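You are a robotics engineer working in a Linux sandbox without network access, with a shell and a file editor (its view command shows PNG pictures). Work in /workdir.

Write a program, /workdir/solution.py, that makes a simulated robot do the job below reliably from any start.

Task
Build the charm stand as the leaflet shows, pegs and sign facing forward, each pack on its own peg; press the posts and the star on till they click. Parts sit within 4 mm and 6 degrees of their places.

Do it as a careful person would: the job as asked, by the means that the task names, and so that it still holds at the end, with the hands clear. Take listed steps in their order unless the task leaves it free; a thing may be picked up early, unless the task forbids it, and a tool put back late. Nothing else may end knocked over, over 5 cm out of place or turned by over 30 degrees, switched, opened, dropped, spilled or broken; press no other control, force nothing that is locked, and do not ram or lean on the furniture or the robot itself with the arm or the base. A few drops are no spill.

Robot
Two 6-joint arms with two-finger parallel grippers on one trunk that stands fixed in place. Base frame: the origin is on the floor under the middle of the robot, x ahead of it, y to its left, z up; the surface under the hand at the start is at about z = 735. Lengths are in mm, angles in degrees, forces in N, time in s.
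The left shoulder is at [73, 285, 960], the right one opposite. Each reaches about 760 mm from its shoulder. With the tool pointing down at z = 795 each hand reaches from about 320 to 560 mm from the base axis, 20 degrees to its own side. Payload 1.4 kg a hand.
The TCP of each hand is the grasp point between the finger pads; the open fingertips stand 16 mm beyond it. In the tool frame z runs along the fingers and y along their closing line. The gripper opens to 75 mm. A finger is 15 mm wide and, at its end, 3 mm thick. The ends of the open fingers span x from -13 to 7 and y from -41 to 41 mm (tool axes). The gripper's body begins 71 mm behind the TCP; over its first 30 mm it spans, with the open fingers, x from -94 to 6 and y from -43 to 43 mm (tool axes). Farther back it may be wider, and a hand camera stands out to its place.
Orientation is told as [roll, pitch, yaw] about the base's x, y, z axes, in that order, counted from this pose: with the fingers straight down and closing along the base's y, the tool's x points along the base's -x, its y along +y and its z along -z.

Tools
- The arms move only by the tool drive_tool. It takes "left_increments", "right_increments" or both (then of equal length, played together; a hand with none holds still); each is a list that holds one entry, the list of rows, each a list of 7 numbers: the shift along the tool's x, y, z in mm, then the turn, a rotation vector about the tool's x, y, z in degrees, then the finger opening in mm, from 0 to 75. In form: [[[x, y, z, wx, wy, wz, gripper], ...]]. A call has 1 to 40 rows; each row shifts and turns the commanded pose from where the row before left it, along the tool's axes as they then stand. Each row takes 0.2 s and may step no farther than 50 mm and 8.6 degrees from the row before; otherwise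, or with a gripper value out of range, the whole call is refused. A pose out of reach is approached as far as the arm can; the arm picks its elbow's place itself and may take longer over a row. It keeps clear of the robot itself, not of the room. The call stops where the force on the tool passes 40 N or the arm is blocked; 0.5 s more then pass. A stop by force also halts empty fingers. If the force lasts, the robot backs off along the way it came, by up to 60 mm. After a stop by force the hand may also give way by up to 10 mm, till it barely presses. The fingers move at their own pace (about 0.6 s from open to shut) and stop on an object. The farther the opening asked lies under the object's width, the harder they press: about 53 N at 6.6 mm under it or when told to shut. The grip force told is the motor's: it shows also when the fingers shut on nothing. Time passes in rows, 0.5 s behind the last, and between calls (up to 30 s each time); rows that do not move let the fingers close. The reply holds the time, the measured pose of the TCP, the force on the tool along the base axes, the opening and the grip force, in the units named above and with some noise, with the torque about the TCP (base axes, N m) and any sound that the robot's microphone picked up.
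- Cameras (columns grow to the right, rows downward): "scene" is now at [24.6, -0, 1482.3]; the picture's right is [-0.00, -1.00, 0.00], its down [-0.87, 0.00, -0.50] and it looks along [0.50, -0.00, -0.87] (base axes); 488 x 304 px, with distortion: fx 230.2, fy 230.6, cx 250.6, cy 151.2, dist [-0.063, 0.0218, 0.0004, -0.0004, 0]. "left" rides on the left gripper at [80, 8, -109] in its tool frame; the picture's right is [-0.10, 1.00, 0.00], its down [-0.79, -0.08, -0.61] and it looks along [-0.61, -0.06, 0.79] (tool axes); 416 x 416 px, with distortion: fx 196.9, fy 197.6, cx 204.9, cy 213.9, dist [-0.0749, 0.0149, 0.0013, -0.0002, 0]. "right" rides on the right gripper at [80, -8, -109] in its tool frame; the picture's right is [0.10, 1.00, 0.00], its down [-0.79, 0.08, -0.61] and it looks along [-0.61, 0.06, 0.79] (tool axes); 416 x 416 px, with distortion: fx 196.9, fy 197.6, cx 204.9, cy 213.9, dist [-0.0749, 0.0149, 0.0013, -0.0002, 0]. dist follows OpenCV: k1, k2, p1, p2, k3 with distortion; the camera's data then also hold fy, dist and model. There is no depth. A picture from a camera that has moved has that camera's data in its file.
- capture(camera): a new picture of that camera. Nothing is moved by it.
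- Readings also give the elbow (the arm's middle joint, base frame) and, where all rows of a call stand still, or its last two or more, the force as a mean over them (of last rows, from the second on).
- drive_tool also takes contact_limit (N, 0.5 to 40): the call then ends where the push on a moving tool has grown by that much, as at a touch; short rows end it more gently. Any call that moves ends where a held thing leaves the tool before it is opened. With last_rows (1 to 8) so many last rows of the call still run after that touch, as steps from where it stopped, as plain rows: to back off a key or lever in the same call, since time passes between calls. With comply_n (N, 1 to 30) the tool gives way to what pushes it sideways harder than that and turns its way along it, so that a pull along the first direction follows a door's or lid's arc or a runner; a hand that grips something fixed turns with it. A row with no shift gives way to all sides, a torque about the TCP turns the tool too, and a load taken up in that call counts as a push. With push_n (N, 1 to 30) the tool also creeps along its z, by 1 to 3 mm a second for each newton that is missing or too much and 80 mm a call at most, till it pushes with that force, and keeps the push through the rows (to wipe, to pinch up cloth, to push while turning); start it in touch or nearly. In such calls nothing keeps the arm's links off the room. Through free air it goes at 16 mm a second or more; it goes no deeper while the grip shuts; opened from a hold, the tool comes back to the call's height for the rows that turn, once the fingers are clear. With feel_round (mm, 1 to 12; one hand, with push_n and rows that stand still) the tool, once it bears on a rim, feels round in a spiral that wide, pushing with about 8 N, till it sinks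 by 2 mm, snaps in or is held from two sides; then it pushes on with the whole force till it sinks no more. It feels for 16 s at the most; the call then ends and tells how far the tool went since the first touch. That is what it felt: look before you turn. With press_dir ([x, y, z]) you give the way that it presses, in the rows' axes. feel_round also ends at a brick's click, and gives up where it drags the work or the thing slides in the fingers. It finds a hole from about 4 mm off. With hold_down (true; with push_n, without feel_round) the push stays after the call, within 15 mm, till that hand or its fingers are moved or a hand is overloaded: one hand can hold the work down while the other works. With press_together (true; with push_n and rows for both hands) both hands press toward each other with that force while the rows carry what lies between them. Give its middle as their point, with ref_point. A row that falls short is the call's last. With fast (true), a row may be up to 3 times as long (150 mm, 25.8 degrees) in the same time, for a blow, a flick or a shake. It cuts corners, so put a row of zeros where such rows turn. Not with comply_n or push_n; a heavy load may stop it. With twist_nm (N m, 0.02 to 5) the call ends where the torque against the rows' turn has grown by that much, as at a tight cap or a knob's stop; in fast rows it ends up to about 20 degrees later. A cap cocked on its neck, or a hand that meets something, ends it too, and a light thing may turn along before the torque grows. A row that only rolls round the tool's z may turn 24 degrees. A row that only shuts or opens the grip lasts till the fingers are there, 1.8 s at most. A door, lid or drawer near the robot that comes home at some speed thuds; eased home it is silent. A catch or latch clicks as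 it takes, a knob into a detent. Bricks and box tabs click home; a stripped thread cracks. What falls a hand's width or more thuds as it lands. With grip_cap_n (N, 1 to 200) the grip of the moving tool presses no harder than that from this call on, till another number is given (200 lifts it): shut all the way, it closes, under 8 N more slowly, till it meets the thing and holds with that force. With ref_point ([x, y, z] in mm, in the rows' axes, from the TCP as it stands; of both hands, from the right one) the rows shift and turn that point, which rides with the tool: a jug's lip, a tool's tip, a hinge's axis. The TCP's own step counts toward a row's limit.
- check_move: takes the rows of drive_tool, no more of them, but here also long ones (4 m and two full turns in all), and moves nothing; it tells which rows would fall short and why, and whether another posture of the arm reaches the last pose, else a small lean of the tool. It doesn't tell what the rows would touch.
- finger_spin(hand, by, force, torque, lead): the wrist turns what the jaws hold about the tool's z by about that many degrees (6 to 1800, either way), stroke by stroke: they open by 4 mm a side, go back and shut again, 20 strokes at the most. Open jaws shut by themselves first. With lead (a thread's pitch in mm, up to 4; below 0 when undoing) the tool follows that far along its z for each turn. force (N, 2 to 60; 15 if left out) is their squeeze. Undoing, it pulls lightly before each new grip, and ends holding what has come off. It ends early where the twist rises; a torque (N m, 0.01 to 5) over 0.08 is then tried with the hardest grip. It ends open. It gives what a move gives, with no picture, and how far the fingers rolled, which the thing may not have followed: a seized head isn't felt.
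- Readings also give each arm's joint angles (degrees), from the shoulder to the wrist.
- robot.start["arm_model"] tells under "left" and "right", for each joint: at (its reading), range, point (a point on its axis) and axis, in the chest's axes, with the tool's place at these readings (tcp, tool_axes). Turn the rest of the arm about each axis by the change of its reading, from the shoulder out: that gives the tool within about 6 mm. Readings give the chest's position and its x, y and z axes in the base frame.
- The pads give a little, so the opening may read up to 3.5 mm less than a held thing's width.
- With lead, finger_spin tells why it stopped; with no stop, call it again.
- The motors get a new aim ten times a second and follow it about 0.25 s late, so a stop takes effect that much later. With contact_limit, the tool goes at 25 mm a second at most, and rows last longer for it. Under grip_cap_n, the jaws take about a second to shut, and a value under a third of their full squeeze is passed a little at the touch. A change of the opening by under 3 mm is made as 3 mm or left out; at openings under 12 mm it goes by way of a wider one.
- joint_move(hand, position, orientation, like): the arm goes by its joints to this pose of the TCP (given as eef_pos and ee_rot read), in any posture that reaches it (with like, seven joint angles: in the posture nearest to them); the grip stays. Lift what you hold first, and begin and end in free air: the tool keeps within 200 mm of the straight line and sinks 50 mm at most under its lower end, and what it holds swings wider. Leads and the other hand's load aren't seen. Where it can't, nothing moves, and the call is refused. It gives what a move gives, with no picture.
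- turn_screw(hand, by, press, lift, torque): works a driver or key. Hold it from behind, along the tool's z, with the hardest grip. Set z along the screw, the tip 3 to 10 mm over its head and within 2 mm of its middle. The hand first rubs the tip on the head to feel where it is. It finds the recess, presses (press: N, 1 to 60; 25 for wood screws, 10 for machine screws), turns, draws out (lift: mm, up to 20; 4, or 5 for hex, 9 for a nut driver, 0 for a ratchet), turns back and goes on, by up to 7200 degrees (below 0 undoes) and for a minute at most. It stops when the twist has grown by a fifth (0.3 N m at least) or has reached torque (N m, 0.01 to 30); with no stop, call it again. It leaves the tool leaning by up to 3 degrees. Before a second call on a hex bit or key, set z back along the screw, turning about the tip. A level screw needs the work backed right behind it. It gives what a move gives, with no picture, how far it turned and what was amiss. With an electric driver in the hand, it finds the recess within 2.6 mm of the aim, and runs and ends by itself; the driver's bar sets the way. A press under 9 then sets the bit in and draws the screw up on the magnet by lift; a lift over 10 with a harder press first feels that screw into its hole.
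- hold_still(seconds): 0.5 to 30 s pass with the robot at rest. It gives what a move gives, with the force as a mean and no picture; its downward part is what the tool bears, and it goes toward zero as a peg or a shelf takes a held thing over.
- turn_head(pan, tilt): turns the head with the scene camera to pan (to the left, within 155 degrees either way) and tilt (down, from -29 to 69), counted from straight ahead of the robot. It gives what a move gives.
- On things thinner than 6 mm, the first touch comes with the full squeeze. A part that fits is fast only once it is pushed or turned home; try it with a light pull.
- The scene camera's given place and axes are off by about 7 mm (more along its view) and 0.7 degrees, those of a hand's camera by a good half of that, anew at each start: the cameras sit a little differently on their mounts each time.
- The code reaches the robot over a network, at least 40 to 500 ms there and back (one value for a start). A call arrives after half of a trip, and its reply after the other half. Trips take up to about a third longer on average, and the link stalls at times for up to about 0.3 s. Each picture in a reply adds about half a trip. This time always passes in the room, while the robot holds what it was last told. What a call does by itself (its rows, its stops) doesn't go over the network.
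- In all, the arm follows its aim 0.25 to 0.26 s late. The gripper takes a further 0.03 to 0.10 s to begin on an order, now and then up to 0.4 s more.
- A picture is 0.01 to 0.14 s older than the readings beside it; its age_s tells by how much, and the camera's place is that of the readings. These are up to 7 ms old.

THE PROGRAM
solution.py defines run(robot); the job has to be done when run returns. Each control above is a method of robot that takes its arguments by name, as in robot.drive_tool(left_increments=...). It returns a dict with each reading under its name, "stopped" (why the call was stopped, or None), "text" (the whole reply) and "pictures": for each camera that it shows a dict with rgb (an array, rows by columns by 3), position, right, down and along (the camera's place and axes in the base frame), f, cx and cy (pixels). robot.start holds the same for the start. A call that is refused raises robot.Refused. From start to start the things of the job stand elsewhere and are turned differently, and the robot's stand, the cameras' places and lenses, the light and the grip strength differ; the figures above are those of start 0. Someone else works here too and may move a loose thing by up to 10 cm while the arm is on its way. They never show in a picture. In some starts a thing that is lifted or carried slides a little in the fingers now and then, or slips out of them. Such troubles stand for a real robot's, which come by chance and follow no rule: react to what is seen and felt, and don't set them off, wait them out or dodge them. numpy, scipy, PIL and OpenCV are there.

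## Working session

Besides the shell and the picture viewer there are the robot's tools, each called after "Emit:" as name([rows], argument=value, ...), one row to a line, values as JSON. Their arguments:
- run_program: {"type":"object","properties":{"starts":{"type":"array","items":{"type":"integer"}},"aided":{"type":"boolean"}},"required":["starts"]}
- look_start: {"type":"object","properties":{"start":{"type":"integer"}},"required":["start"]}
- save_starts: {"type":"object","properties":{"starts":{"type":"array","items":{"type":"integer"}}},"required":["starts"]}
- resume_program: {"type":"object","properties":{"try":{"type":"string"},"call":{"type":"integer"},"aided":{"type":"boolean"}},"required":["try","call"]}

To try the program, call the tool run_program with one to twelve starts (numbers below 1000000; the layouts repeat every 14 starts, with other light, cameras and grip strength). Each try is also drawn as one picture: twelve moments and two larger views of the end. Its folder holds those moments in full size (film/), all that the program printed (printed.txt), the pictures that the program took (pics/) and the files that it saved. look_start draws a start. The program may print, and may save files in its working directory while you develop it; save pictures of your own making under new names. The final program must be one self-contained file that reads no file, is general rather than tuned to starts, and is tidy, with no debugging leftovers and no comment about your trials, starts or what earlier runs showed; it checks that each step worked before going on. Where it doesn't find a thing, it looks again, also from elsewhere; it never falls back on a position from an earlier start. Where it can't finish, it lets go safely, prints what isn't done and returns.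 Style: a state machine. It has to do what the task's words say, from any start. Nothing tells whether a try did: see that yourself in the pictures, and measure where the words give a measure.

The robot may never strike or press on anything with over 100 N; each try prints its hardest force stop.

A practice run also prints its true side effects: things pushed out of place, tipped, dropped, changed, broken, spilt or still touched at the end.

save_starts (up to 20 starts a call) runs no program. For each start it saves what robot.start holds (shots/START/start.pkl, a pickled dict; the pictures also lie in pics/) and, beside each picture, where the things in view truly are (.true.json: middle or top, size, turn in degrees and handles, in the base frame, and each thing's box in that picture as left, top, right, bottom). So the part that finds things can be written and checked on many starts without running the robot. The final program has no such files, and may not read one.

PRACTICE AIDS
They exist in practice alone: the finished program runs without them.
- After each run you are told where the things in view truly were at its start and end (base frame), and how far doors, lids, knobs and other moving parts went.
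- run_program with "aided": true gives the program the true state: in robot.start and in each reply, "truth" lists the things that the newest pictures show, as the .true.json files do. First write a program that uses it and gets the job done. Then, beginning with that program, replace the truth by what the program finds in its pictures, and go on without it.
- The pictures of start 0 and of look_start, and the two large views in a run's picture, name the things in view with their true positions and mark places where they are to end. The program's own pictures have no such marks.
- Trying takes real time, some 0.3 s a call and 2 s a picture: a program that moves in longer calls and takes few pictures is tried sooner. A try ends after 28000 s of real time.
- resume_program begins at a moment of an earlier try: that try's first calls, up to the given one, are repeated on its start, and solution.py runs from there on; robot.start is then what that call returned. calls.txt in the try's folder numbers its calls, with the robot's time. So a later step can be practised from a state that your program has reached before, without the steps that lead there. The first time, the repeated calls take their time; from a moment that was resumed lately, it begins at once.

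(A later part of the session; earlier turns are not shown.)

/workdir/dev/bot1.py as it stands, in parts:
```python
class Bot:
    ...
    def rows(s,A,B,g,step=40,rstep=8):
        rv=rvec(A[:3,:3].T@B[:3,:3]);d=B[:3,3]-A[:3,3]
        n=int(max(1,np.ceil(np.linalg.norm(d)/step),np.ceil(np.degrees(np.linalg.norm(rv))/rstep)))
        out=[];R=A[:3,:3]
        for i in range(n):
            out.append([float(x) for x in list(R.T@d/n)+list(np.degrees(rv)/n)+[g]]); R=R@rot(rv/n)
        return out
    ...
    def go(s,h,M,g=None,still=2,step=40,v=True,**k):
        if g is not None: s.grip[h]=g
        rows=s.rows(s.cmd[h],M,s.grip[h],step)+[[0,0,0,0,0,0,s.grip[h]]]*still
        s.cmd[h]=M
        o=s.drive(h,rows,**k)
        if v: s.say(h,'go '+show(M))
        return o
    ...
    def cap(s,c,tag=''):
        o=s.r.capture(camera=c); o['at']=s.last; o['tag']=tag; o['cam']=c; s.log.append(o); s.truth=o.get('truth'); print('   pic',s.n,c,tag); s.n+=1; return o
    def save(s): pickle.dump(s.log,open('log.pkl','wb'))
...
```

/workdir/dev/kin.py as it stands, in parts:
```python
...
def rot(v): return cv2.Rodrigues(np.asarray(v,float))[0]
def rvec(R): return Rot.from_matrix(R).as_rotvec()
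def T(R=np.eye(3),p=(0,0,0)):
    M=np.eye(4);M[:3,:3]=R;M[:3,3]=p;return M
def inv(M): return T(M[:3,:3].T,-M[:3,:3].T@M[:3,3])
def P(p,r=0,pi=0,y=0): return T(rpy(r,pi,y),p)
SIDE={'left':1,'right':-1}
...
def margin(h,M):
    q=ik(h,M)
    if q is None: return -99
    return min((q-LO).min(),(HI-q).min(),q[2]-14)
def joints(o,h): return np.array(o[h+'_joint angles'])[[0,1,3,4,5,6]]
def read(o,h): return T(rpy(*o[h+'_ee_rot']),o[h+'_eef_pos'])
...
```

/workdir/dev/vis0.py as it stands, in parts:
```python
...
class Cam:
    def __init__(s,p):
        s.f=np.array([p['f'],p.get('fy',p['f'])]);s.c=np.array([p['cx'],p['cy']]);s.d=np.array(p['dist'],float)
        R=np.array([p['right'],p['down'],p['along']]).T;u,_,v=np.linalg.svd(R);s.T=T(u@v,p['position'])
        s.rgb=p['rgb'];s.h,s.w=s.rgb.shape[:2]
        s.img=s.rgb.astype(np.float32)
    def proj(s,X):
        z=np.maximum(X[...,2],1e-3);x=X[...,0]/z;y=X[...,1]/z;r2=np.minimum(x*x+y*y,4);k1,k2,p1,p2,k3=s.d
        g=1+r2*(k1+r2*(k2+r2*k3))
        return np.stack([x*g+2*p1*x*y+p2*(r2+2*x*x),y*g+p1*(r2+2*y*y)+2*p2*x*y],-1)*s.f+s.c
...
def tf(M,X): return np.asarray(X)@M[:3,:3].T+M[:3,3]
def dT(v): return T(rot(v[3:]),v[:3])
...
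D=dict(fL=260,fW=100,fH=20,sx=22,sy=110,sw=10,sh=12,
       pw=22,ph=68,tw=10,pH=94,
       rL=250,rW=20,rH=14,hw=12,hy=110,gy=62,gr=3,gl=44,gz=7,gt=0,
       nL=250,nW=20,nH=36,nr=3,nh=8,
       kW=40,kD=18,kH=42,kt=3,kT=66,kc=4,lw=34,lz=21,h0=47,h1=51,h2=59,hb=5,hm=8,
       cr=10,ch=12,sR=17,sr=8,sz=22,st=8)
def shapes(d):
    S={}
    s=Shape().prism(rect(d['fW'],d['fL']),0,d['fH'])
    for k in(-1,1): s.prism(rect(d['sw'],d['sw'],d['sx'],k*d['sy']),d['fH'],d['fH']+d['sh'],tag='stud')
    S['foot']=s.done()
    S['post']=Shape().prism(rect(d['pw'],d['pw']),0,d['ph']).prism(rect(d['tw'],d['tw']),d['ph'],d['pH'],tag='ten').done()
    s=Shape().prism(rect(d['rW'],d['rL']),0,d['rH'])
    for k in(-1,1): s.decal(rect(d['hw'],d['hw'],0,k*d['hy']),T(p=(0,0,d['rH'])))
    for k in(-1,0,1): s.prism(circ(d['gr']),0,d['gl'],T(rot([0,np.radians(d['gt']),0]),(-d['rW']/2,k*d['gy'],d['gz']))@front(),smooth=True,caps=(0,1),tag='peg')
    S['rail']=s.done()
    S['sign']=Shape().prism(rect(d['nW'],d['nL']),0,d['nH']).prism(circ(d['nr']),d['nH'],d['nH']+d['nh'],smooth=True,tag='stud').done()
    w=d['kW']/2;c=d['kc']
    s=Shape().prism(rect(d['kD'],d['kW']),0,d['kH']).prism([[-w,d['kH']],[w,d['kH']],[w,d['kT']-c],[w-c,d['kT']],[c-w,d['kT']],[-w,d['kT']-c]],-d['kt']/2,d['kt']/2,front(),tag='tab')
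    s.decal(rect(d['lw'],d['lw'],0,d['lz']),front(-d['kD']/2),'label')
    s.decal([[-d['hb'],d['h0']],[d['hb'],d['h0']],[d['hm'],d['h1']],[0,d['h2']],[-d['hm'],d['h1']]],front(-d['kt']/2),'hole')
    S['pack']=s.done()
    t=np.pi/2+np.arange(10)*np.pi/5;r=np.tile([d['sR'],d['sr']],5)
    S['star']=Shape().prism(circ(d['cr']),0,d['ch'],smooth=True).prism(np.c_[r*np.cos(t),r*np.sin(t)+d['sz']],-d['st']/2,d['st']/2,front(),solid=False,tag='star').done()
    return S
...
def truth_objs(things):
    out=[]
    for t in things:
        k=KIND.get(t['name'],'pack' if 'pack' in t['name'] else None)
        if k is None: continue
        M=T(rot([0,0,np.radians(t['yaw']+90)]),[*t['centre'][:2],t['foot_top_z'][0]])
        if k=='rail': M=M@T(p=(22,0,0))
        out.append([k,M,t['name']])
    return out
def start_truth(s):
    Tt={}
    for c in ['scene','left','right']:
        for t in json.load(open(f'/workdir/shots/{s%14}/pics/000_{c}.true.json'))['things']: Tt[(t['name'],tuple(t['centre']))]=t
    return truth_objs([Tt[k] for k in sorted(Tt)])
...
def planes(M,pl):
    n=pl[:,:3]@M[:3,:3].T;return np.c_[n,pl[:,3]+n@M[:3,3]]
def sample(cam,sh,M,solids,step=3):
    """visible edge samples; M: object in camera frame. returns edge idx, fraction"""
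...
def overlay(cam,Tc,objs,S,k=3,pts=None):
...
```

View /workdir/tmp/a.png

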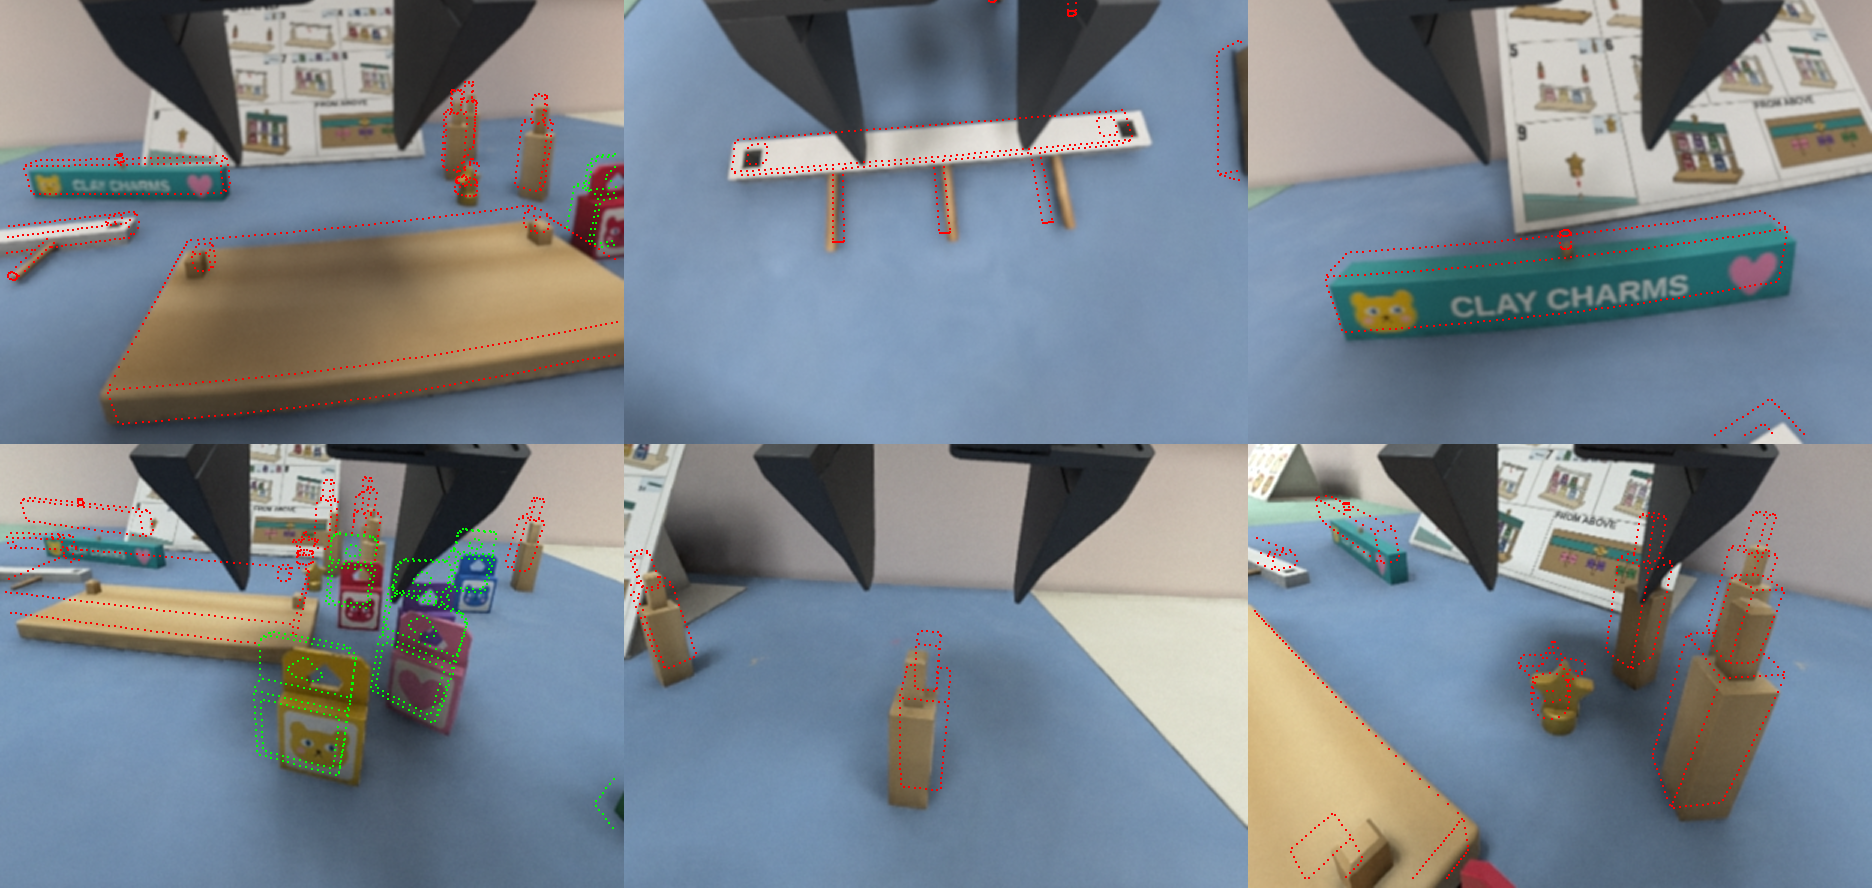

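```bash
cd /workdir; cat > dev/fit0.py <<'E'
from vis0 import *
from scipy.ndimage import map_coordinates
def prep(cam):
    if hasattr(cam,'lg'): return
    g=np.log(cam.img+12);l=g.mean(2,keepdims=True);cam.lg=(l*0.6+(g-l)*1.6).astype(np.float32)
    b=cv2.GaussianBlur(cam.lg,(0,0),0.7);gx=cv2.Sobel(b,-1,1,0)/8;gy=cv2.Sobel(b,-1,0,1)/8
    tot=np.sqrt((gx*gx+gy*gy).sum(2));E=[]
    for k in range(12):
        a=k*np.pi/12;m=np.linalg.norm(gx*np.cos(a)+gy*np.sin(a),axis=2);m=m*(m/(tot+1e-6))**6
        E.append(m*m/(m*m+0.035**2))
    cam.E=np.array(E,np.float32);cam.Eb={}
    dark=cv2.morphologyEx((cam.rgb.max(2)<75).astype(np.uint8),cv2.MORPH_OPEN,np.ones((3,3)))
    n,lab=cv2.connectedComponents(dark);m=np.isin(lab,[x for x in np.unique(lab[330:]) if x])
    cam.block=cv2.dilate(m.astype(np.uint8),np.ones((7,7)))>0 if cam.w==416 else np.zeros((cam.h,cam.w),bool)
def emap(cam,s):
    if s not in cam.Eb:
        E=np.array([cv2.GaussianBlur(e,(0,0),s) for e in cam.E])*np.sqrt(1+s*s/2);E=np.minimum(E,1)
        E[:,cam.block]=0.3;cam.Eb[s]=E
    return cam.Eb[s]
def gather(cam,Tc,objs,S,step=3):
    Ti=inv(Tc);sol=[planes(Ti@M,p) for o,M,*_ in objs for p in S[o].solids];out=[]
    for j,(o,M,*_) in enumerate(objs):
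        sh=S[o];e,t,sil=sample(cam,sh,Ti@M,sol,step)
        X=tf(Ti@M,sh.A[e]+(sh.B-sh.A)[e]*t[:,None]);d=(sh.B-sh.A)[e]@(Ti@M)[:3,:3].T;d/=np.linalg.norm(d,axis=1)[:,None]
        u=cam.proj(X);tt=cam.proj(X+d*.1)-u;tt/=np.linalg.norm(tt,axis=1)[:,None]
        out.append(np.c_[np.full(len(e),j),e,t,sil,X,u,tt[:,1],-tt[:,0]])
    return np.vstack(out)
def jac(cam,X):
    J=np.stack([(cam.proj(X+d*.01)-cam.proj(X-d*.01))/.02 for d in np.eye(3)],-1)
    return np.concatenate([J,np.cross(X[:,None,:],J)],-1)
rng=np.random.default_rng(0)
def search(cam,Tc,objs,S,C):
    G=gather(cam,Tc,objs,S,4);X,u,n=G[:,4:7],G[:,7:9],G[:,9:11]
    w=np.where(G[:,3]>0,1,.4);b=np.round(np.arctan2(n[:,1],n[:,0])/np.pi*12).astype(int)%12
    J=jac(cam,X)@np.linalg.cholesky(C);Z=rng.normal(size=(4000,6))
    for s,spread in [(4,.4),(4,.25),(2.5,.15),(2.5,.1),(1.5,.06),(1.5,.04),(.7,.02),(.7,0)]:
        U=np.round(u+np.einsum('nij,mj->mni',J,Z)).astype(int);ins=(U>=0).all(2)&(U<[cam.w,cam.h]).all(2)
        v=np.where(ins,emap(cam,s)[b,np.clip(U[...,1],0,cam.h-1),np.clip(U[...,0],0,cam.w-1)],.3)@w/w.sum()-0.002*(Z*Z).sum(1)
        Z=Z[np.argsort(-v)[:40]];best=Z[0]
        Z=np.r_[Z,np.repeat(Z,30,0)+rng.normal(size=(1200,6))*spread]
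    return Tc@inv(dT(np.linalg.cholesky(C)@best)),v.max()
def peaks(cam,u,n,K=3):
    s=np.arange(-K-1,K+1.01,.5);t=np.c_[-n[:,1],n[:,0]]
    pr=0
    for o in(-1,0,1):
        p=(u+t*o)[:,None]+n[:,None]*s[None,:,None]
        pr=pr+cv2.remap(cam.img,p[...,0].astype(np.float32),p[...,1].astype(np.float32),cv2.INTER_CUBIC,borderMode=cv2.BORDER_REPLICATE)/3
    g=(pr[:,3:]-pr[:,:-3])/1.5;s=(s[3:]+s[:-3])/2;m=np.linalg.norm(g,axis=2)
    pk=(m[:,1:-1]>=m[:,:-2])&(m[:,1:-1]>m[:,2:]);sc=np.where(pk,np.minimum(m[:,1:-1],15)*np.exp(-.5*(s[1:-1]/(K*.6))**2),0)
    i=sc.argmax(1)+1;r=np.arange(len(u));a,b,c=m[r,i-1],m[r,i],m[r,i+1]
    off=s[i]+.5*.5*(a-c)/np.minimum(a-2*b+c,-1e-6)
    ui=np.round(u).astype(int)
    return off,np.where((sc.max(1)>0)&~cam.block[ui[:,1],ui[:,0]],b,0)
def refine(cam,Tc,objs,S,C,T0=None):
    for K in [4,3,2,2,1.5]:
        G=gather(cam,Tc,objs,S,2);X,u,n=G[:,4:7],G[:,7:9],G[:,9:11]
        off,m=peaks(cam,u,n,K);J=np.einsum('ni,nij->nj',n,jac(cam,X));d=np.zeros(6)
        for _ in range(4):
            r=off-J@d;w=m*m/(m*m+36)/(1+(r/(K/4))**2)**2
            H=J.T@(J*w[:,None])+np.linalg.inv(C);d=np.linalg.solve(H,J.T@(w*off))
        Tc=Tc@inv(dT(d))
    return Tc,np.linalg.inv(H),np.sqrt((w*r*r).sum()/w.sum()),(w>.3).mean()
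C0=np.diag([7,7,7,.05,.05,.05])**2
E
cat > tmp/t.py <<'E'
import sys;sys.path.insert(0,'dev')
from fit0 import *
L=[o for o in pickle.load(open('runs/004_start0/log.pkl','rb')) if 'cam' in o]
D['fH']=16;D['sh']=12
S=shapes(D);objs=start_truth(0);ims=[];res=[]
for i,o in enumerate(L):
    c=Cam(o['pictures'][o['cam']]);prep(c);t=time.time()
    Tc,v=search(c,c.T,objs,S,C0);Tc,C,rms,fr=refine(c,Tc,objs,S,C0);res.append(Tc)
    print(i,o['cam'],'%.2f %.2f %.2f'%(v,rms,fr),Tc[:3,3]-c.T[:3,3],np.degrees(rvec(Tc[:3,:3]@c.T[:3,:3].T)),'%.1f'%(time.time()-t))
    if i in [1,6,10,14,17,20]: ims.append(overlay(c,Tc,objs,S,1.5)[::-1,::-1][180:])
pickle.dump(res,open('tmp/poses004.pkl','wb'))
cv2.imwrite('tmp/a.png',np.vstack([np.hstack(ims[:3]),np.hstack(ims[3:])]))
E
python3 tmp/t.py
```

```text
0 left 0.78 0.20 0.40 [-3.56 -5.15 -8.15] [-0.01 -2.66  0.81] 1.0
1 left 0.83 0.21 0.42 [-3.3  -4.02 -5.47] [-0.58 -2.72  0.88] 1.0
2 left 0.77 0.22 0.38 [-3.84 -5.85 -5.69] [-0.08 -2.66  1.  ] 0.9
3 left 0.80 0.20 0.45 [-2.35 -3.8  -4.43] [ 0.01 -2.52  0.92] 0.8
4 left 0.67 0.21 0.30 [-4.15 -6.27 -3.81] [ 0.64 -2.48  1.05] 1.0
5 left 0.66 0.22 0.26 [-0.08  2.93 -7.49] [ 0.81 -2.22  0.66] 0.8
6 left 0.65 0.24 0.21 [ -4.64   1.09 -10.58] [ 1.47 -2.61 -0.48] 0.9
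7 left 0.76 0.23 0.34 [ 2.23  1.55 -2.83] [ 0.1  -2.65  1.05] 0.8
8 left 0.59 0.26 0.19 [-4.01 -3.35 -2.84] [ 1.27 -2.67  0.85] 1.5
9 left 0.62 0.26 0.18 [-2.06 -8.14  0.85] [ 1.51 -2.52  1.01] 1.3
10 left 0.93 0.16 0.81 [ 1.27 -4.79  3.63] [ 0.43 -0.66  1.64] 0.3
11 left 0.72 0.22 0.32 [-2.6  -7.17 -4.63] [ 0.29 -2.96  1.07] 0.8
12 scene 0.76 0.22 0.56 [  7.54   6.56 -14.1 ] [ 0.11  0.88 -0.02] 0.8
13 right 0.63 0.21 0.36 [-18.51   2.36  -4.19] [ 2.06 -6.05  0.11] 1.4
14 right 0.83 0.22 0.48 [-16.3    3.57   0.41] [ 2.28 -5.84  0.59] 1.2
15 right 0.75 0.24 0.35 [-14.16  -1.55   0.24] [ 2.32 -5.71  0.22] 1.5
16 right 0.55 0.21 0.26 [-21.19   2.21  -7.49] [ 1.73 -6.7  -0.28] 1.3
17 right 0.85 0.22 0.50 [-15.58  -3.56   5.37] [-1.38 -5.45  0.27] 0.3
18 right 0.84 0.20 0.56 [-15.35  -2.23   7.51] [-1.49 -4.98  0.58] 0.3
19 right 0.83 0.16 0.66 [-16.53   1.26   4.97] [-0.41 -5.53  0.2 ] 0.2
20 right 0.72 0.23 0.32 [-14.72   0.13   1.8 ] [ 1.63 -5.36  0.38] 0.8
21 right 0.71 0.21 0.33 [-15.65  -0.27   0.36] [ 1.89 -4.68  0.13] 0.8
22 right 0.79 0.24 0.28 [-14.67   3.39   3.71] [ 1.4  -4.71  0.53] 0.5
```

View /workdir/tmp/a.png

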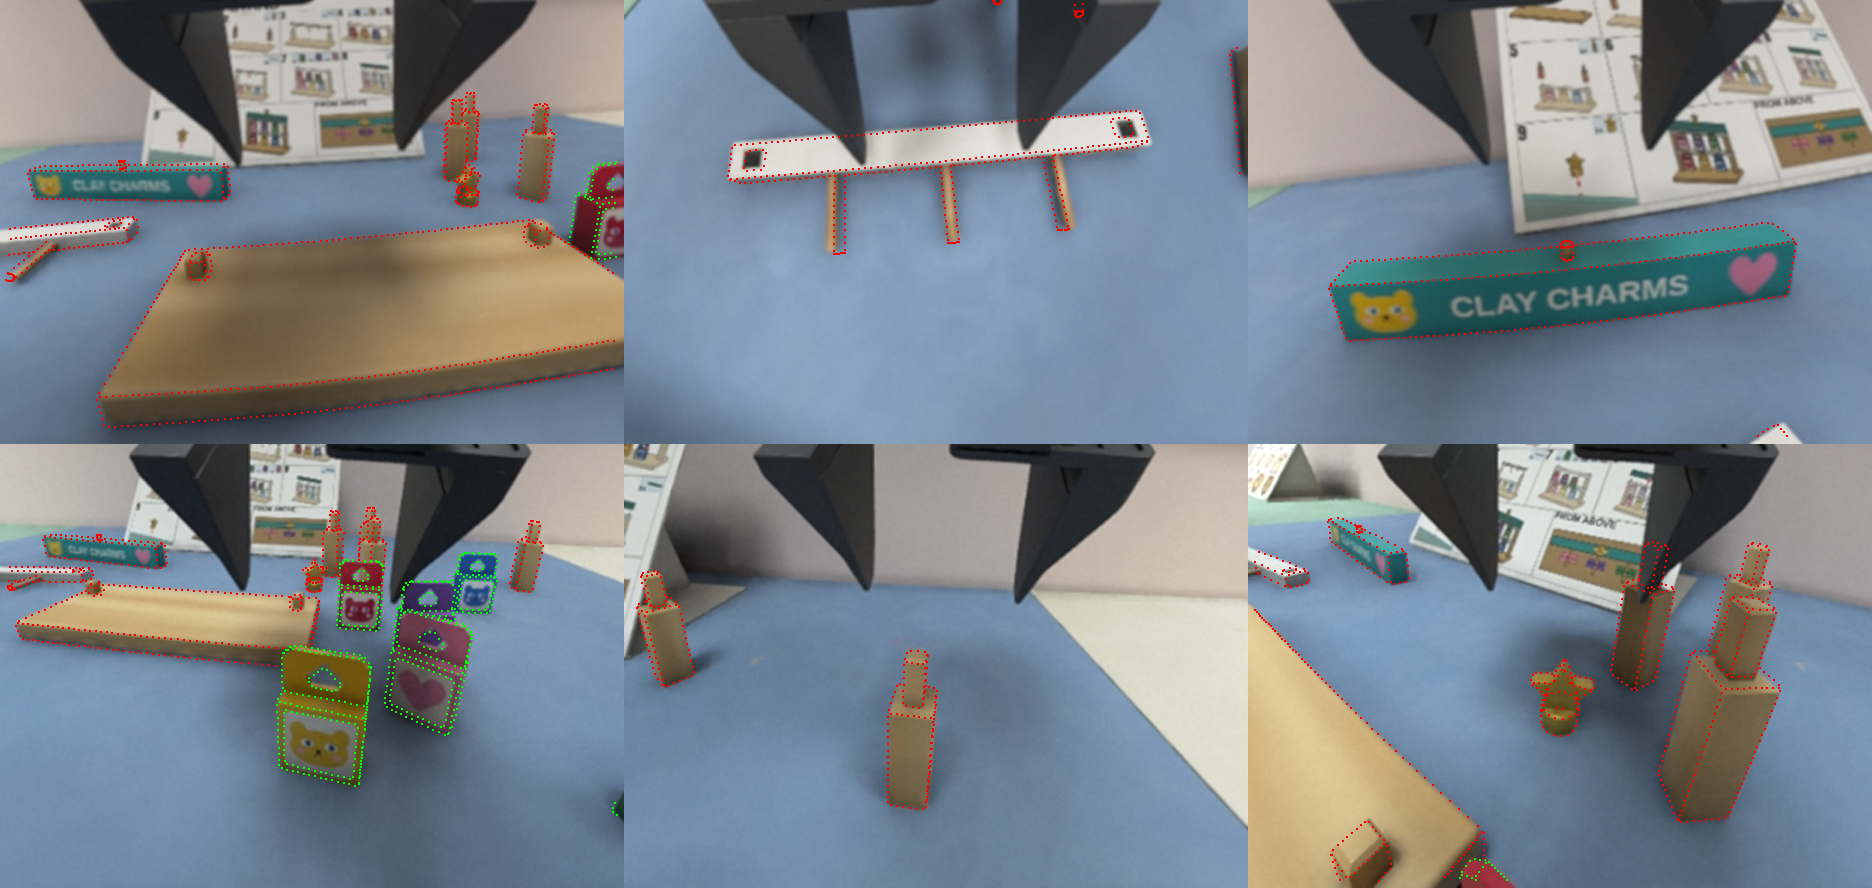

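```bash
cd /workdir; cat > dev/ba0.py <<'E'
from fit0 import *
def ba(cams,Ts,objs,D,keys,iters=(4,3,3,2,2,2,1.5,1.5),sig=3.,verbose=True):
    D=dict(D);D0=dict(D);objs=[list(o) for o in objs];obj0=[o[1].copy() for o in objs];nk=len(keys);no=len(objs);N=nk+3*no+6*len(cams)
    for K in iters:
        S=shapes(D);dS=[shapes({**D,k:D[k]+.01}) for k in keys];rows=[]
        for ci,c in enumerate(cams):
            Tc=Ts[ci];G=gather(c,Tc,objs,S,2);X,u,n=G[:,4:7],G[:,7:9],G[:,9:11];oi=G[:,0].astype(int);e=G[:,1].astype(int);t=G[:,2:3]
            off,m=peaks(c,u,n,K);Jc=np.einsum('ni,nij->nj',n,jac(c,X));J=np.zeros((len(G),N));J[:,nk+3*no+6*ci:][:,:6]=Jc
            Jw=Jc[:,:3]@Tc[:3,:3].T;Xw=tf(Tc,X)
            for j,(o,M,*_) in enumerate(objs):
                k=oi==j
                if not k.any(): continue
                J[k,nk+3*j]=Jw[k,0];J[k,nk+3*j+1]=Jw[k,1];J[k,nk+3*j+2]=np.cross(Xw[k]-M[:3,3],Jw[k])[:,2]
                for a in range(nk):
                    s1=dS[a][o];s0=S[o];dX=((s1.A-s0.A)[e[k]]*(1-t[k])+(s1.B-s0.B)[e[k]]*t[k])/.01
                    J[k,a]=((dX@M[:3,:3].T)*Jw[k]).sum(1)
            rows.append((J,off,m*m/(m*m+64)*np.where(X[:,2]<330,1,.2)))
        J=np.vstack([r[0] for r in rows]);off=np.concatenate([r[1] for r in rows]);w0=np.concatenate([r[2] for r in rows])
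        pw=np.r_[np.full(nk,1/sig**2),np.tile([1/.3**2,1/.3**2,1/.005**2],no),np.tile([1e-3]*3+[10]*3,len(cams))]*.5
        x0=np.r_[[D[k]-D0[k] for k in keys],np.concatenate([np.r_[(o[1]-M0)[:2,3],rvec(o[1][:3,:3]@M0[:3,:3].T)[2]] for o,M0 in zip(objs,obj0)]),np.zeros(6*len(cams))]
        d=np.zeros(N)
        for _ in range(3):
            r=off-J@d;w=w0/(1+(r/(K/2.5))**2)**2;H=J.T@(J*w[:,None])+np.diag(pw);d=np.linalg.solve(H,J.T@(w*off)-pw*x0)
        for a,k in enumerate(keys): D[k]+=d[a]
        for j,o in enumerate(objs):
            v=d[nk+3*j:][:3];o[1]=T(rot([0,0,v[2]])@o[1][:3,:3],o[1][:3,3]+[v[0],v[1],0])
        Ts=[Tc@inv(dT(d[nk+3*no+6*i:][:6])) for i,Tc in enumerate(Ts)]
    if verbose:
        print('rms',np.sqrt((w*r*r).sum()/w.sum()),w.sum()/w0.sum())
        print(' '.join('%s=%.2f'%(k,D[k]) for k in keys))
    return D,Ts,objs
E
cat > tmp/t.py <<'E'
import sys;sys.path.insert(0,'dev')
from ba0 import *
L=[o for o in pickle.load(open('runs/004_start0/log.pkl','rb')) if 'cam' in o]
Ts0=pickle.load(open('tmp/poses004.pkl','rb'));cams=[Cam(o['pictures'][o['cam']]) for o in L]
for c in cams: prep(c)
D.update(fH=19,sh=13,hw=10,gy=65)
for gam in [1,2.2]:
    for c in cams: c.img=(255*(c.rgb/255.)**gam).astype(np.float32)
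    D1,Ts,objs=ba(cams,Ts0,start_truth(0),D,list(D))
    pickle.dump((D1,Ts,objs),open(f'tmp/ba{gam}.pkl','wb'))
E
time python3 tmp/t.py
```

```text
rms 0.23620186198336363 0.6899819871912539
fL=259.75 fW=99.09 fH=16.46 sx=22.11 sy=112.18 sw=9.99 sh=13.44 pw=21.54 ph=65.31 tw=9.92 pH=91.65 rL=251.06 rW=22.41 rH=13.77 hw=10.47 hy=112.54 gy=66.51 gr=2.18 gl=42.01 gz=9.00 gt=-2.47 nL=249.53 nW=19.93 nH=35.09 nr=2.69 nh=7.61 kW=39.57 kD=17.87 kH=41.56 kt=2.56 kT=65.53 kc=4.85 lw=34.13 lz=21.07 h0=47.40 h1=52.30 h2=60.99 hb=5.93 hm=8.79 cr=9.67 ch=10.59 sR=16.89 sr=8.98 sz=21.28 st=8.07
rms 0.21636131631118885 0.7282145082537342
fL=258.84 fW=98.51 fH=16.94 sx=22.00 sy=112.07 sw=10.05 sh=13.49 pw=21.74 ph=65.66 tw=10.08 pH=92.14 rL=250.75 rW=21.95 rH=14.09 hw=11.29 hy=112.45 gy=66.31 gr=1.79 gl=42.46 gz=9.46 gt=-1.63 nL=250.23 nW=20.03 nH=35.65 nr=2.69 nh=7.55 kW=39.86 kD=18.01 kH=41.82 kt=2.59 kT=65.94 kc=4.96 lw=33.86 lz=21.32 h0=47.95 h1=52.46 h2=61.17 hb=5.65 hm=8.68 cr=9.94 ch=11.55 sR=16.90 sr=9.24 sz=21.50 st=7.95
real	0m25.304s
user	0m27.949s
sys	0m2.389s
```

```bash
cd /workdir; cat dev/kin.py dev/bot1.py > solution.py; cat >> solution.py <<'E'
def run(robot):
    b=Bot(robot);rng=np.random.default_rng(3)
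    park={'left':P([230,480,960],0,0,0),'right':P([230,-480,960],0,0,0)}
    for h in SIDE: b.go(h,park[h],v=False)
    b.cap('scene')
    for h,s in SIDE.items():
        n=0
        while n<30:
            p=[rng.uniform(280,560),s*rng.uniform(-130,420),rng.uniform(875,1000)]
            yaw=rng.uniform(-100,40) if h=='left' else rng.uniform(-40,70)
            M=P(p,rng.uniform(-8,8),-rng.uniform(0,60),yaw)
            if margin(h,M)<8: continue
            cam=M@np.array([80,0,-109,1]);al=M[:3,:3]@[-.61,0,.79]
            if cam[2]<880: continue
            k=0
            for t in [[433,-130,750],[433,30,750],[400,230,745],[600,180,750],[550,-280,780],[400,-280,770]]:
                v=t-cam[:3];v/=np.linalg.norm(v);k+=(v@al>.72)
            if k<3: continue
            A=b.cmd[h];rv=rvec(A[:3,:3].T@M[:3,:3])
            if min(margin(h,T(A[:3,:3]@rot(rv*t),A[:3,3]*(1-t)+M[:3,3]*t)) for t in np.linspace(0.1,1,8))<3: continue
            b.go(h,M,v=False,still=3);b.cap(h);n+=1
        b.go(h,P([380,s*300,950],0,-20,0),v=False);b.go(h,park[h],v=False)
    b.save()
E
```

```text
(no output)
```

Emit:
run_program(starts=[0,3,13])

```text
start 0: the program ran to its end; ended at 215 s after 127 calls; force stops 0; side effects: none; picture: runs/005_start0/film.png
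truly, at the start (base frame, mm): peg rail middle [325.0, 214.0, 742.0], turned -68.0 degrees; red bear pack middle [459.0, -271.0, 768.0], turned -91.0 degrees; yellow bear pack middle [305.0, -247.0, 768.0], turned -98.0 degrees; blue bear pack middle [512.0, -401.0, 768.0], turned -89.0 degrees; peg rail middle [497.0, 219.0, 742.0], turned -83.0 degrees; pink heart pack middle [346.0, -306.0, 768.0], turned -122.0 degrees; purple heart pack middle [409.0, -320.0, 768.0], turned -82.0 degrees; green heart pack middle [283.0, -402.0, 768.0], turned -86.0 degrees; header sign middle [626.0, 154.0, 757.0], turned -98.0 degrees; square post middle [616.0, -239.0, 782.0], turned -112.0 degrees; square post middle [550.0, -289.0, 782.0], turned -54.0 degrees; square post middle [683.0, -296.0, 782.0], turned -125.0 degrees; square post middle [593.0, -505.0, 782.0], turned -97.0 degrees; star topper middle [552.0, -218.0, 754.0], turned -63.0 degrees; stand foot middle [433.0, -100.0, 751.0], turned -90.0 degrees
truly, at the end (base frame, mm): peg rail middle [325.0, 214.0, 742.0], turned -68.0 degrees; red bear pack middle [459.0, -271.0, 768.0], turned -91.0 degrees; yellow bear pack middle [305.0, -247.0, 768.0], turned -98.0 degrees; blue bear pack middle [512.0, -401.0, 768.0], turned -89.0 degrees; peg rail middle [497.0, 219.0, 742.0], turned -83.0 degrees; pink heart pack middle [346.0, -306.0, 768.0], turned -122.0 degrees; purple heart pack middle [409.0, -320.0, 768.0], turned -82.0 degrees; green heart pack middle [283.0, -402.0, 768.0], turned -86.0 degrees; header sign middle [626.0, 154.0, 757.0], turned -98.0 degrees; square post middle [616.0, -239.0, 782.0], turned -112.0 degrees; square post middle [550.0, -289.0, 782.0], turned -54.0 degrees; square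 post middle [683.0, -296.0, 782.0], turned -125.0 degrees; square post middle [593.0, -505.0, 782.0], turned -97.0 degrees; star topper middle [552.0, -218.0, 754.0], turned -63.0 degrees
   pic 0 scene 
   pic 1 left 
   pic 2 left 
   pic 3 left 
   pic 4 left 
   pic 5 left 
   pic 6 left 
   pic 7 left 
   pic 8 left 
   pic 9 left 
   pic 10 left 
   pic 11 left 
   pic 12 left 
   pic 13 left 
   pic 14 left 
   pic 15 left 
   pic 16 left 
   pic 17 left 
   pic 18 left 
   pic 19 left 
   pic 20 left 
   pic 21 left 
   pic 22 left 
   pic 23 left 
   pic 24 left 
   pic 25 left 
   pic 26 left 
   pic 27 left 
   pic 28 left 
   pic 29 left 
   pic 30 left 
   pic 31 right 
   pic 32 right 
   pic 33 right 
   pic 34 right 
   pic 35 right 
   pic 36 right 
   pic 37 right 
   pic 38 right 
   pic 39 right 
   pic 40 right 
   pic 41 right 
   pic 42 right 
   pic 43 right 
   pic 44 right 
   pic 45 right 
   pic 46 right 
   pic 47 right 
   pic 48 right 
   pic 49 right 
   pic 50 right 
   pic 51 right 
   pic 52 right 
   pic 53 right 
   pic 54 right 
   pic 55 right 
   pic 56 right 
   pic 57 right 
   pic 58 right 
   pic 59 right 
   pic 60 right

start 3: the program ran to its end; ended at 198 s after 127 calls; force stops 0; side effects: none; picture: runs/005_start3/film.png
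truly, at the start (base frame, mm): peg rail middle [300.0, 262.0, 742.0], turned -103.0 degrees; red bear pack middle [605.0, -186.0, 768.0], turned -84.0 degrees; yellow bear pack middle [308.0, -211.0, 768.0], turned -82.0 degrees; blue bear pack middle [535.0, -348.0, 768.0], turned -79.0 degrees; peg rail middle [449.0, 282.0, 742.0], turned -98.0 degrees; pink heart pack middle [337.0, -290.0, 768.0], turned -118.0 degrees; purple heart pack middle [445.0, -304.0, 768.0], turned -89.0 degrees; green heart pack middle [396.0, -332.0, 768.0], turned -86.0 degrees; header sign middle [605.0, 211.0, 757.0], turned -84.0 degrees; square post middle [534.0, -197.0, 782.0], turned -93.0 degrees; square post middle [576.0, -275.0, 782.0], turned -101.0 degrees; square post middle [578.0, -330.0, 782.0], turned -108.0 degrees; square post middle [572.0, -404.0, 782.0], turned -92.0 degrees; star topper middle [595.0, -5.0, 754.0], turned -66.0 degrees; stand foot middle [433.0, 0.0, 751.0], turned -90.0 degrees
truly, at the end (base frame, mm): peg rail middle [300.0, 262.0, 742.0], turned -103.0 degrees; red bear pack middle [605.0, -186.0, 768.0], turned -84.0 degrees; yellow bear pack middle [308.0, -211.0, 768.0], turned -82.0 degrees; blue bear pack middle [535.0, -348.0, 768.0], turned -79.0 degrees; peg rail middle [449.0, 282.0, 742.0], turned -98.0 degrees; pink heart pack middle [337.0, -290.0, 768.0], turned -118.0 degrees; purple heart pack middle [445.0, -304.0, 768.0], turned -89.0 degrees; green heart pack middle [396.0, -332.0, 768.0], turned -86.0 degrees; header sign middle [605.0, 211.0, 757.0], turned -84.0 degrees; square post middle [534.0, -197.0, 782.0], turned -93.0 degrees; square post middle [576.0, -275.0, 782.0], turned -101.0 degrees; square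 post middle [578.0, -330.0, 782.0], turned -108.0 degrees; square post middle [572.0, -404.0, 782.0], turned -92.0 degrees; star topper middle [595.0, -5.0, 754.0], turned -66.0 degrees; paint middle [268.0, -799.0, 762.0], turned -90.0 degrees
   pic 0 scene 
   pic 1 left 
   pic 2 left 
   pic 3 left 
   pic 4 left 
   pic 5 left 
   pic 6 left 
   pic 7 left 
   pic 8 left 
   pic 9 left 
   pic 10 left 
   pic 11 left 
   pic 12 left 
   pic 13 left 
   pic 14 left 
   pic 15 left 
   pic 16 left 
   pic 17 left 
   pic 18 left 
   pic 19 left 
   pic 20 left 
   pic 21 left 
   pic 22 left 
   pic 23 left 
   pic 24 left 
   pic 25 left 
   pic 26 left 
   pic 27 left 
   pic 28 left 
   pic 29 left 
   pic 30 left 
   pic 31 right 
   pic 32 right 
   pic 33 right 
   pic 34 right 
   pic 35 right 
   pic 36 right 
   pic 37 right 
   pic 38 right 
   pic 39 right 
   pic 40 right 
   pic 41 right 
   pic 42 right 
   pic 43 right 
   pic 44 right 
   pic 45 right 
   pic 46 right 
   pic 47 right 
   pic 48 right 
   pic 49 right 
   pic 50 right 
   pic 51 right 
   pic 52 right 
   pic 53 right 
   pic 54 right 
   pic 55 right 
   pic 56 right 
   pic 57 right 
   pic 58 right 
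   pic 59 right 
   pic 60 right

start 13: the program ran to its end; ended at 200 s after 127 calls; force stops 0; side effects: none; picture: runs/005_start13/film.png
truly, at the start (base frame, mm): peg rail middle [347.0, 201.0, 742.0], turned -91.0 degrees; red bear pack middle [556.0, -168.0, 768.0], turned -100.0 degrees; yellow bear pack middle [381.0, -221.0, 768.0], turned -61.0 degrees; blue bear pack middle [404.0, -355.0, 768.0], turned -65.0 degrees; peg rail middle [495.0, 312.0, 742.0], turned -91.0 degrees; pink heart pack middle [450.0, -284.0, 768.0], turned -55.0 degrees; purple heart pack middle [453.0, -175.0, 768.0], turned -86.0 degrees; green heart pack middle [351.0, -349.0, 768.0], turned -57.0 degrees; header sign middle [657.0, 323.0, 757.0], turned -79.0 degrees; square post middle [666.0, -168.0, 782.0], turned -76.0 degrees; square post middle [489.0, -225.0, 782.0], turned -97.0 degrees; square post middle [698.0, -265.0, 782.0], turned -54.0 degrees; square post middle [567.0, -271.0, 782.0], turned -113.0 degrees; star topper middle [679.0, -78.0, 754.0], turned -76.0 degrees; stand foot middle [483.0, 0.0, 751.0], turned -90.0 degrees
truly, at the end (base frame, mm): peg rail middle [347.0, 201.0, 742.0], turned -91.0 degrees; red bear pack middle [556.0, -168.0, 768.0], turned -100.0 degrees; yellow bear pack middle [381.0, -221.0, 768.0], turned -61.0 degrees; blue bear pack middle [404.0, -355.0, 768.0], turned -65.0 degrees; peg rail middle [495.0, 312.0, 742.0], turned -91.0 degrees; pink heart pack middle [450.0, -284.0, 768.0], turned -55.0 degrees; purple heart pack middle [453.0, -175.0, 768.0], turned -86.0 degrees; green heart pack middle [351.0, -349.0, 768.0], turned -57.0 degrees; header sign middle [657.0, 323.0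, 757.0], turned -79.0 degrees; square post middle [666.0, -168.0, 782.0], turned -76.0 degrees; square post middle [489.0, -225.0, 782.0], turned -97.0 degrees; square post middle [698.0, -265.0, 782.0], turned -54.0 degrees; square post middle [567.0, -271.0, 782.0], turned -113.0 degrees; star topper middle [679.0, -78.0, 754.0], turned -76.0 degrees; paint middle [318.0, -799.0, 762.0], turned -90.0 degrees
   pic 0 scene 
   pic 1 left 
   pic 2 left 
   pic 3 left 
   pic 4 left 
   pic 5 left 
   pic 6 left 
   pic 7 left 
   pic 8 left 
   pic 9 left 
   pic 10 left 
   pic 11 left 
   pic 12 left 
   pic 13 left 
   pic 14 left 
   pic 15 left 
   pic 16 left 
   pic 17 left 
   pic 18 left 
   pic 19 left 
   pic 20 left 
   pic 21 left 
   pic 22 left 
   pic 23 left 
   pic 24 left 
   pic 25 left 
   pic 26 left 
   pic 27 left 
   pic 28 left 
   pic 29 left 
   pic 30 left 
   pic 31 right 
   pic 32 right 
   pic 33 right 
   pic 34 right 
   pic 35 right 
   pic 36 right 
   pic 37 right 
   pic 38 right 
   pic 39 right 
   pic 40 right 
   pic 41 right 
   pic 42 right 
   pic 43 right 
   pic 44 right 
   pic 45 right 
   pic 46 right 
   pic 47 right 
   pic 48 right 
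   pic 49 right 
   pic 50 right 
   pic 51 right 
   pic 52 right 
   pic 53 right 
   pic 54 right 
   pic 55 right 
   pic 56 right 
   pic 57 right 
   pic 58 right 
   pic 59 right 
   pic 60 right
```

```bash
cd /workdir; ls runs
```

```text
002_start1
003_start0
004_start0
005_start0
005_start13
005_start3
```

```bash
cd /workdir; sed -i 's/M=M@T(p=(22,0,0))/M=M@T(p=(21,0,0))/; s/s.img=s.rgb.astype(np.float32)/s.img=(255*(s.rgb\/255.)**2.2).astype(np.float32)/' dev/vis0.py
python3 - <<'E'
import re
s=open('/workdir/dev/vis0.py').read()
a=s.index('D=dict(');b=s.index('def shapes')
s=s[:a]+'''D=dict(fL=259,fW=98.7,fH=17.3,sx=22,sy=112,sw=10,sh=13.5,
       pw=21.8,ph=65.8,tw=10,pH=92.5,
       rL=250,rW=22,rH=14,hw=11.4,hy=112,gy=66,gr=2.2,gl=42,gz=9,gt=0,
       nL=250,nW=20,nH=36,nr=2.7,nh=7.7,
       kW=40,kD=18,kH=42,kt=2.6,kT=66,kc=5,lw=34,lz=21.2,h0=48,h1=52.5,h2=61.2,hb=5.7,hm=8.7,
       cr=10,ch=11.7,sR=17,sr=9.2,sz=21.5,st=8)
'''+s[b:]
open('/workdir/dev/vis0.py','w').write(s)
s=open('/workdir/dev/fit0.py').read()
s=s.replace("g=np.log(cam.img+12)","g=np.log(cam.rgb.astype(np.float32)+12)")
open('/workdir/dev/fit0.py','w').write(s)
E
cat > tmp/t.py <<'E'
import sys;sys.path.insert(0,'dev')
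from ba0 import *
st=int(sys.argv[1])
L=[o for o in pickle.load(open(f'runs/005_start{st}/log.pkl','rb')) if 'cam' in o]
S=shapes(D);objs=start_truth(st);cams=[];Ts=[];vs=[]
for i,o in enumerate(L):
    c=Cam(o['pictures'][o['cam']]);prep(c)
    Tc,v=search(c,c.T,objs,S,C0);Tc,C,rms,fr=refine(c,Tc,objs,S,C0);cams.append(c);Ts.append(Tc);vs.append(v);c.Eb={};c.E=None
print(np.round(vs,2))
D1,Ts,objs=ba(cams,Ts,objs,D,[],iters=(3,2,2,1.5))
out=[]
for o,c,Tc in zip(L,cams,Ts):
    c.E=None;Tc,C,rms,fr=refine(c,Tc,objs,S,C0)
    h=o['cam']
    if h!='scene': out.append(dict(h=h,q=joints(o['at'],h),read=read(o['at'],h),given=c.T,true=Tc,C=C,cmd=o['at']['cmd'][h]))
pickle.dump((out,objs),open(f'tmp/cal{st}.pkl','wb'))
E
export OMP_NUM_THREADS=1 OPENBLAS_NUM_THREADS=1; (python3 tmp/t.py 0; python3 tmp/t.py 13) > tmp/o1 & python3 tmp/t.py 3; wait; cat tmp/o1
```

```text
[0.78 0.83 0.8  0.86 0.84 0.79 0.79 0.79 0.8  0.8  0.8  0.85 0.82 0.79 0.74 0.85 0.84 0.84 0.87 0.83 0.85 0.86 0.82 0.81 0.88 0.8  0.85 0.73 0.81 0.81 0.86 0.84 0.75
 0.86 0.81 0.84 0.84 0.84 0.78 0.65 0.81 0.83 0.76 0.77 0.76 0.7  0.8  0.86 0.7  0.8  0.88 0.78 0.67 0.89 0.8  0.83 0.84 0.71 0.83 0.8  0.79]
rms 0.21807946886183424 0.7261131062990189

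[0.77 0.8  0.77 0.83 0.81 0.78 0.78 0.7  0.77 0.77 0.79 0.84 0.79 0.77 0.69 0.83 0.82 0.8  0.84 0.81 0.84 0.83 0.8  0.79 0.84 0.79 0.81 0.71 0.77 0.79 0.86 0.75 0.74
 0.83 0.78 0.83 0.8  0.79 0.78 0.67 0.78 0.78 0.69 0.75 0.72 0.7  0.71 0.81 0.75 0.76 0.82 0.82 0.66 0.83 0.75 0.78 0.79 0.76 0.79 0.82 0.77]
rms 0.21437756048419723 0.7317879318969168

[0.7  0.77 0.84 0.77 0.78 0.7  0.63 0.68 0.75 0.86 0.8  0.84 0.69 0.73 0.61 0.76 0.8  0.74 0.79 0.78 0.76 0.77 0.69 0.79 0.86 0.77 0.73 0.7  0.75 0.87 0.74 0.83 0.71
 0.86 0.82 0.76 0.79 0.77 0.77 0.65 0.78 0.81 0.7  0.74 0.73 0.64 0.71 0.79 0.62 0.78 0.83 0.77 0.66 0.84 0.77 0.82 0.79 0.73 0.75 0.8  0.71]
rms 0.23230842822238176 0.6950356628540502
```

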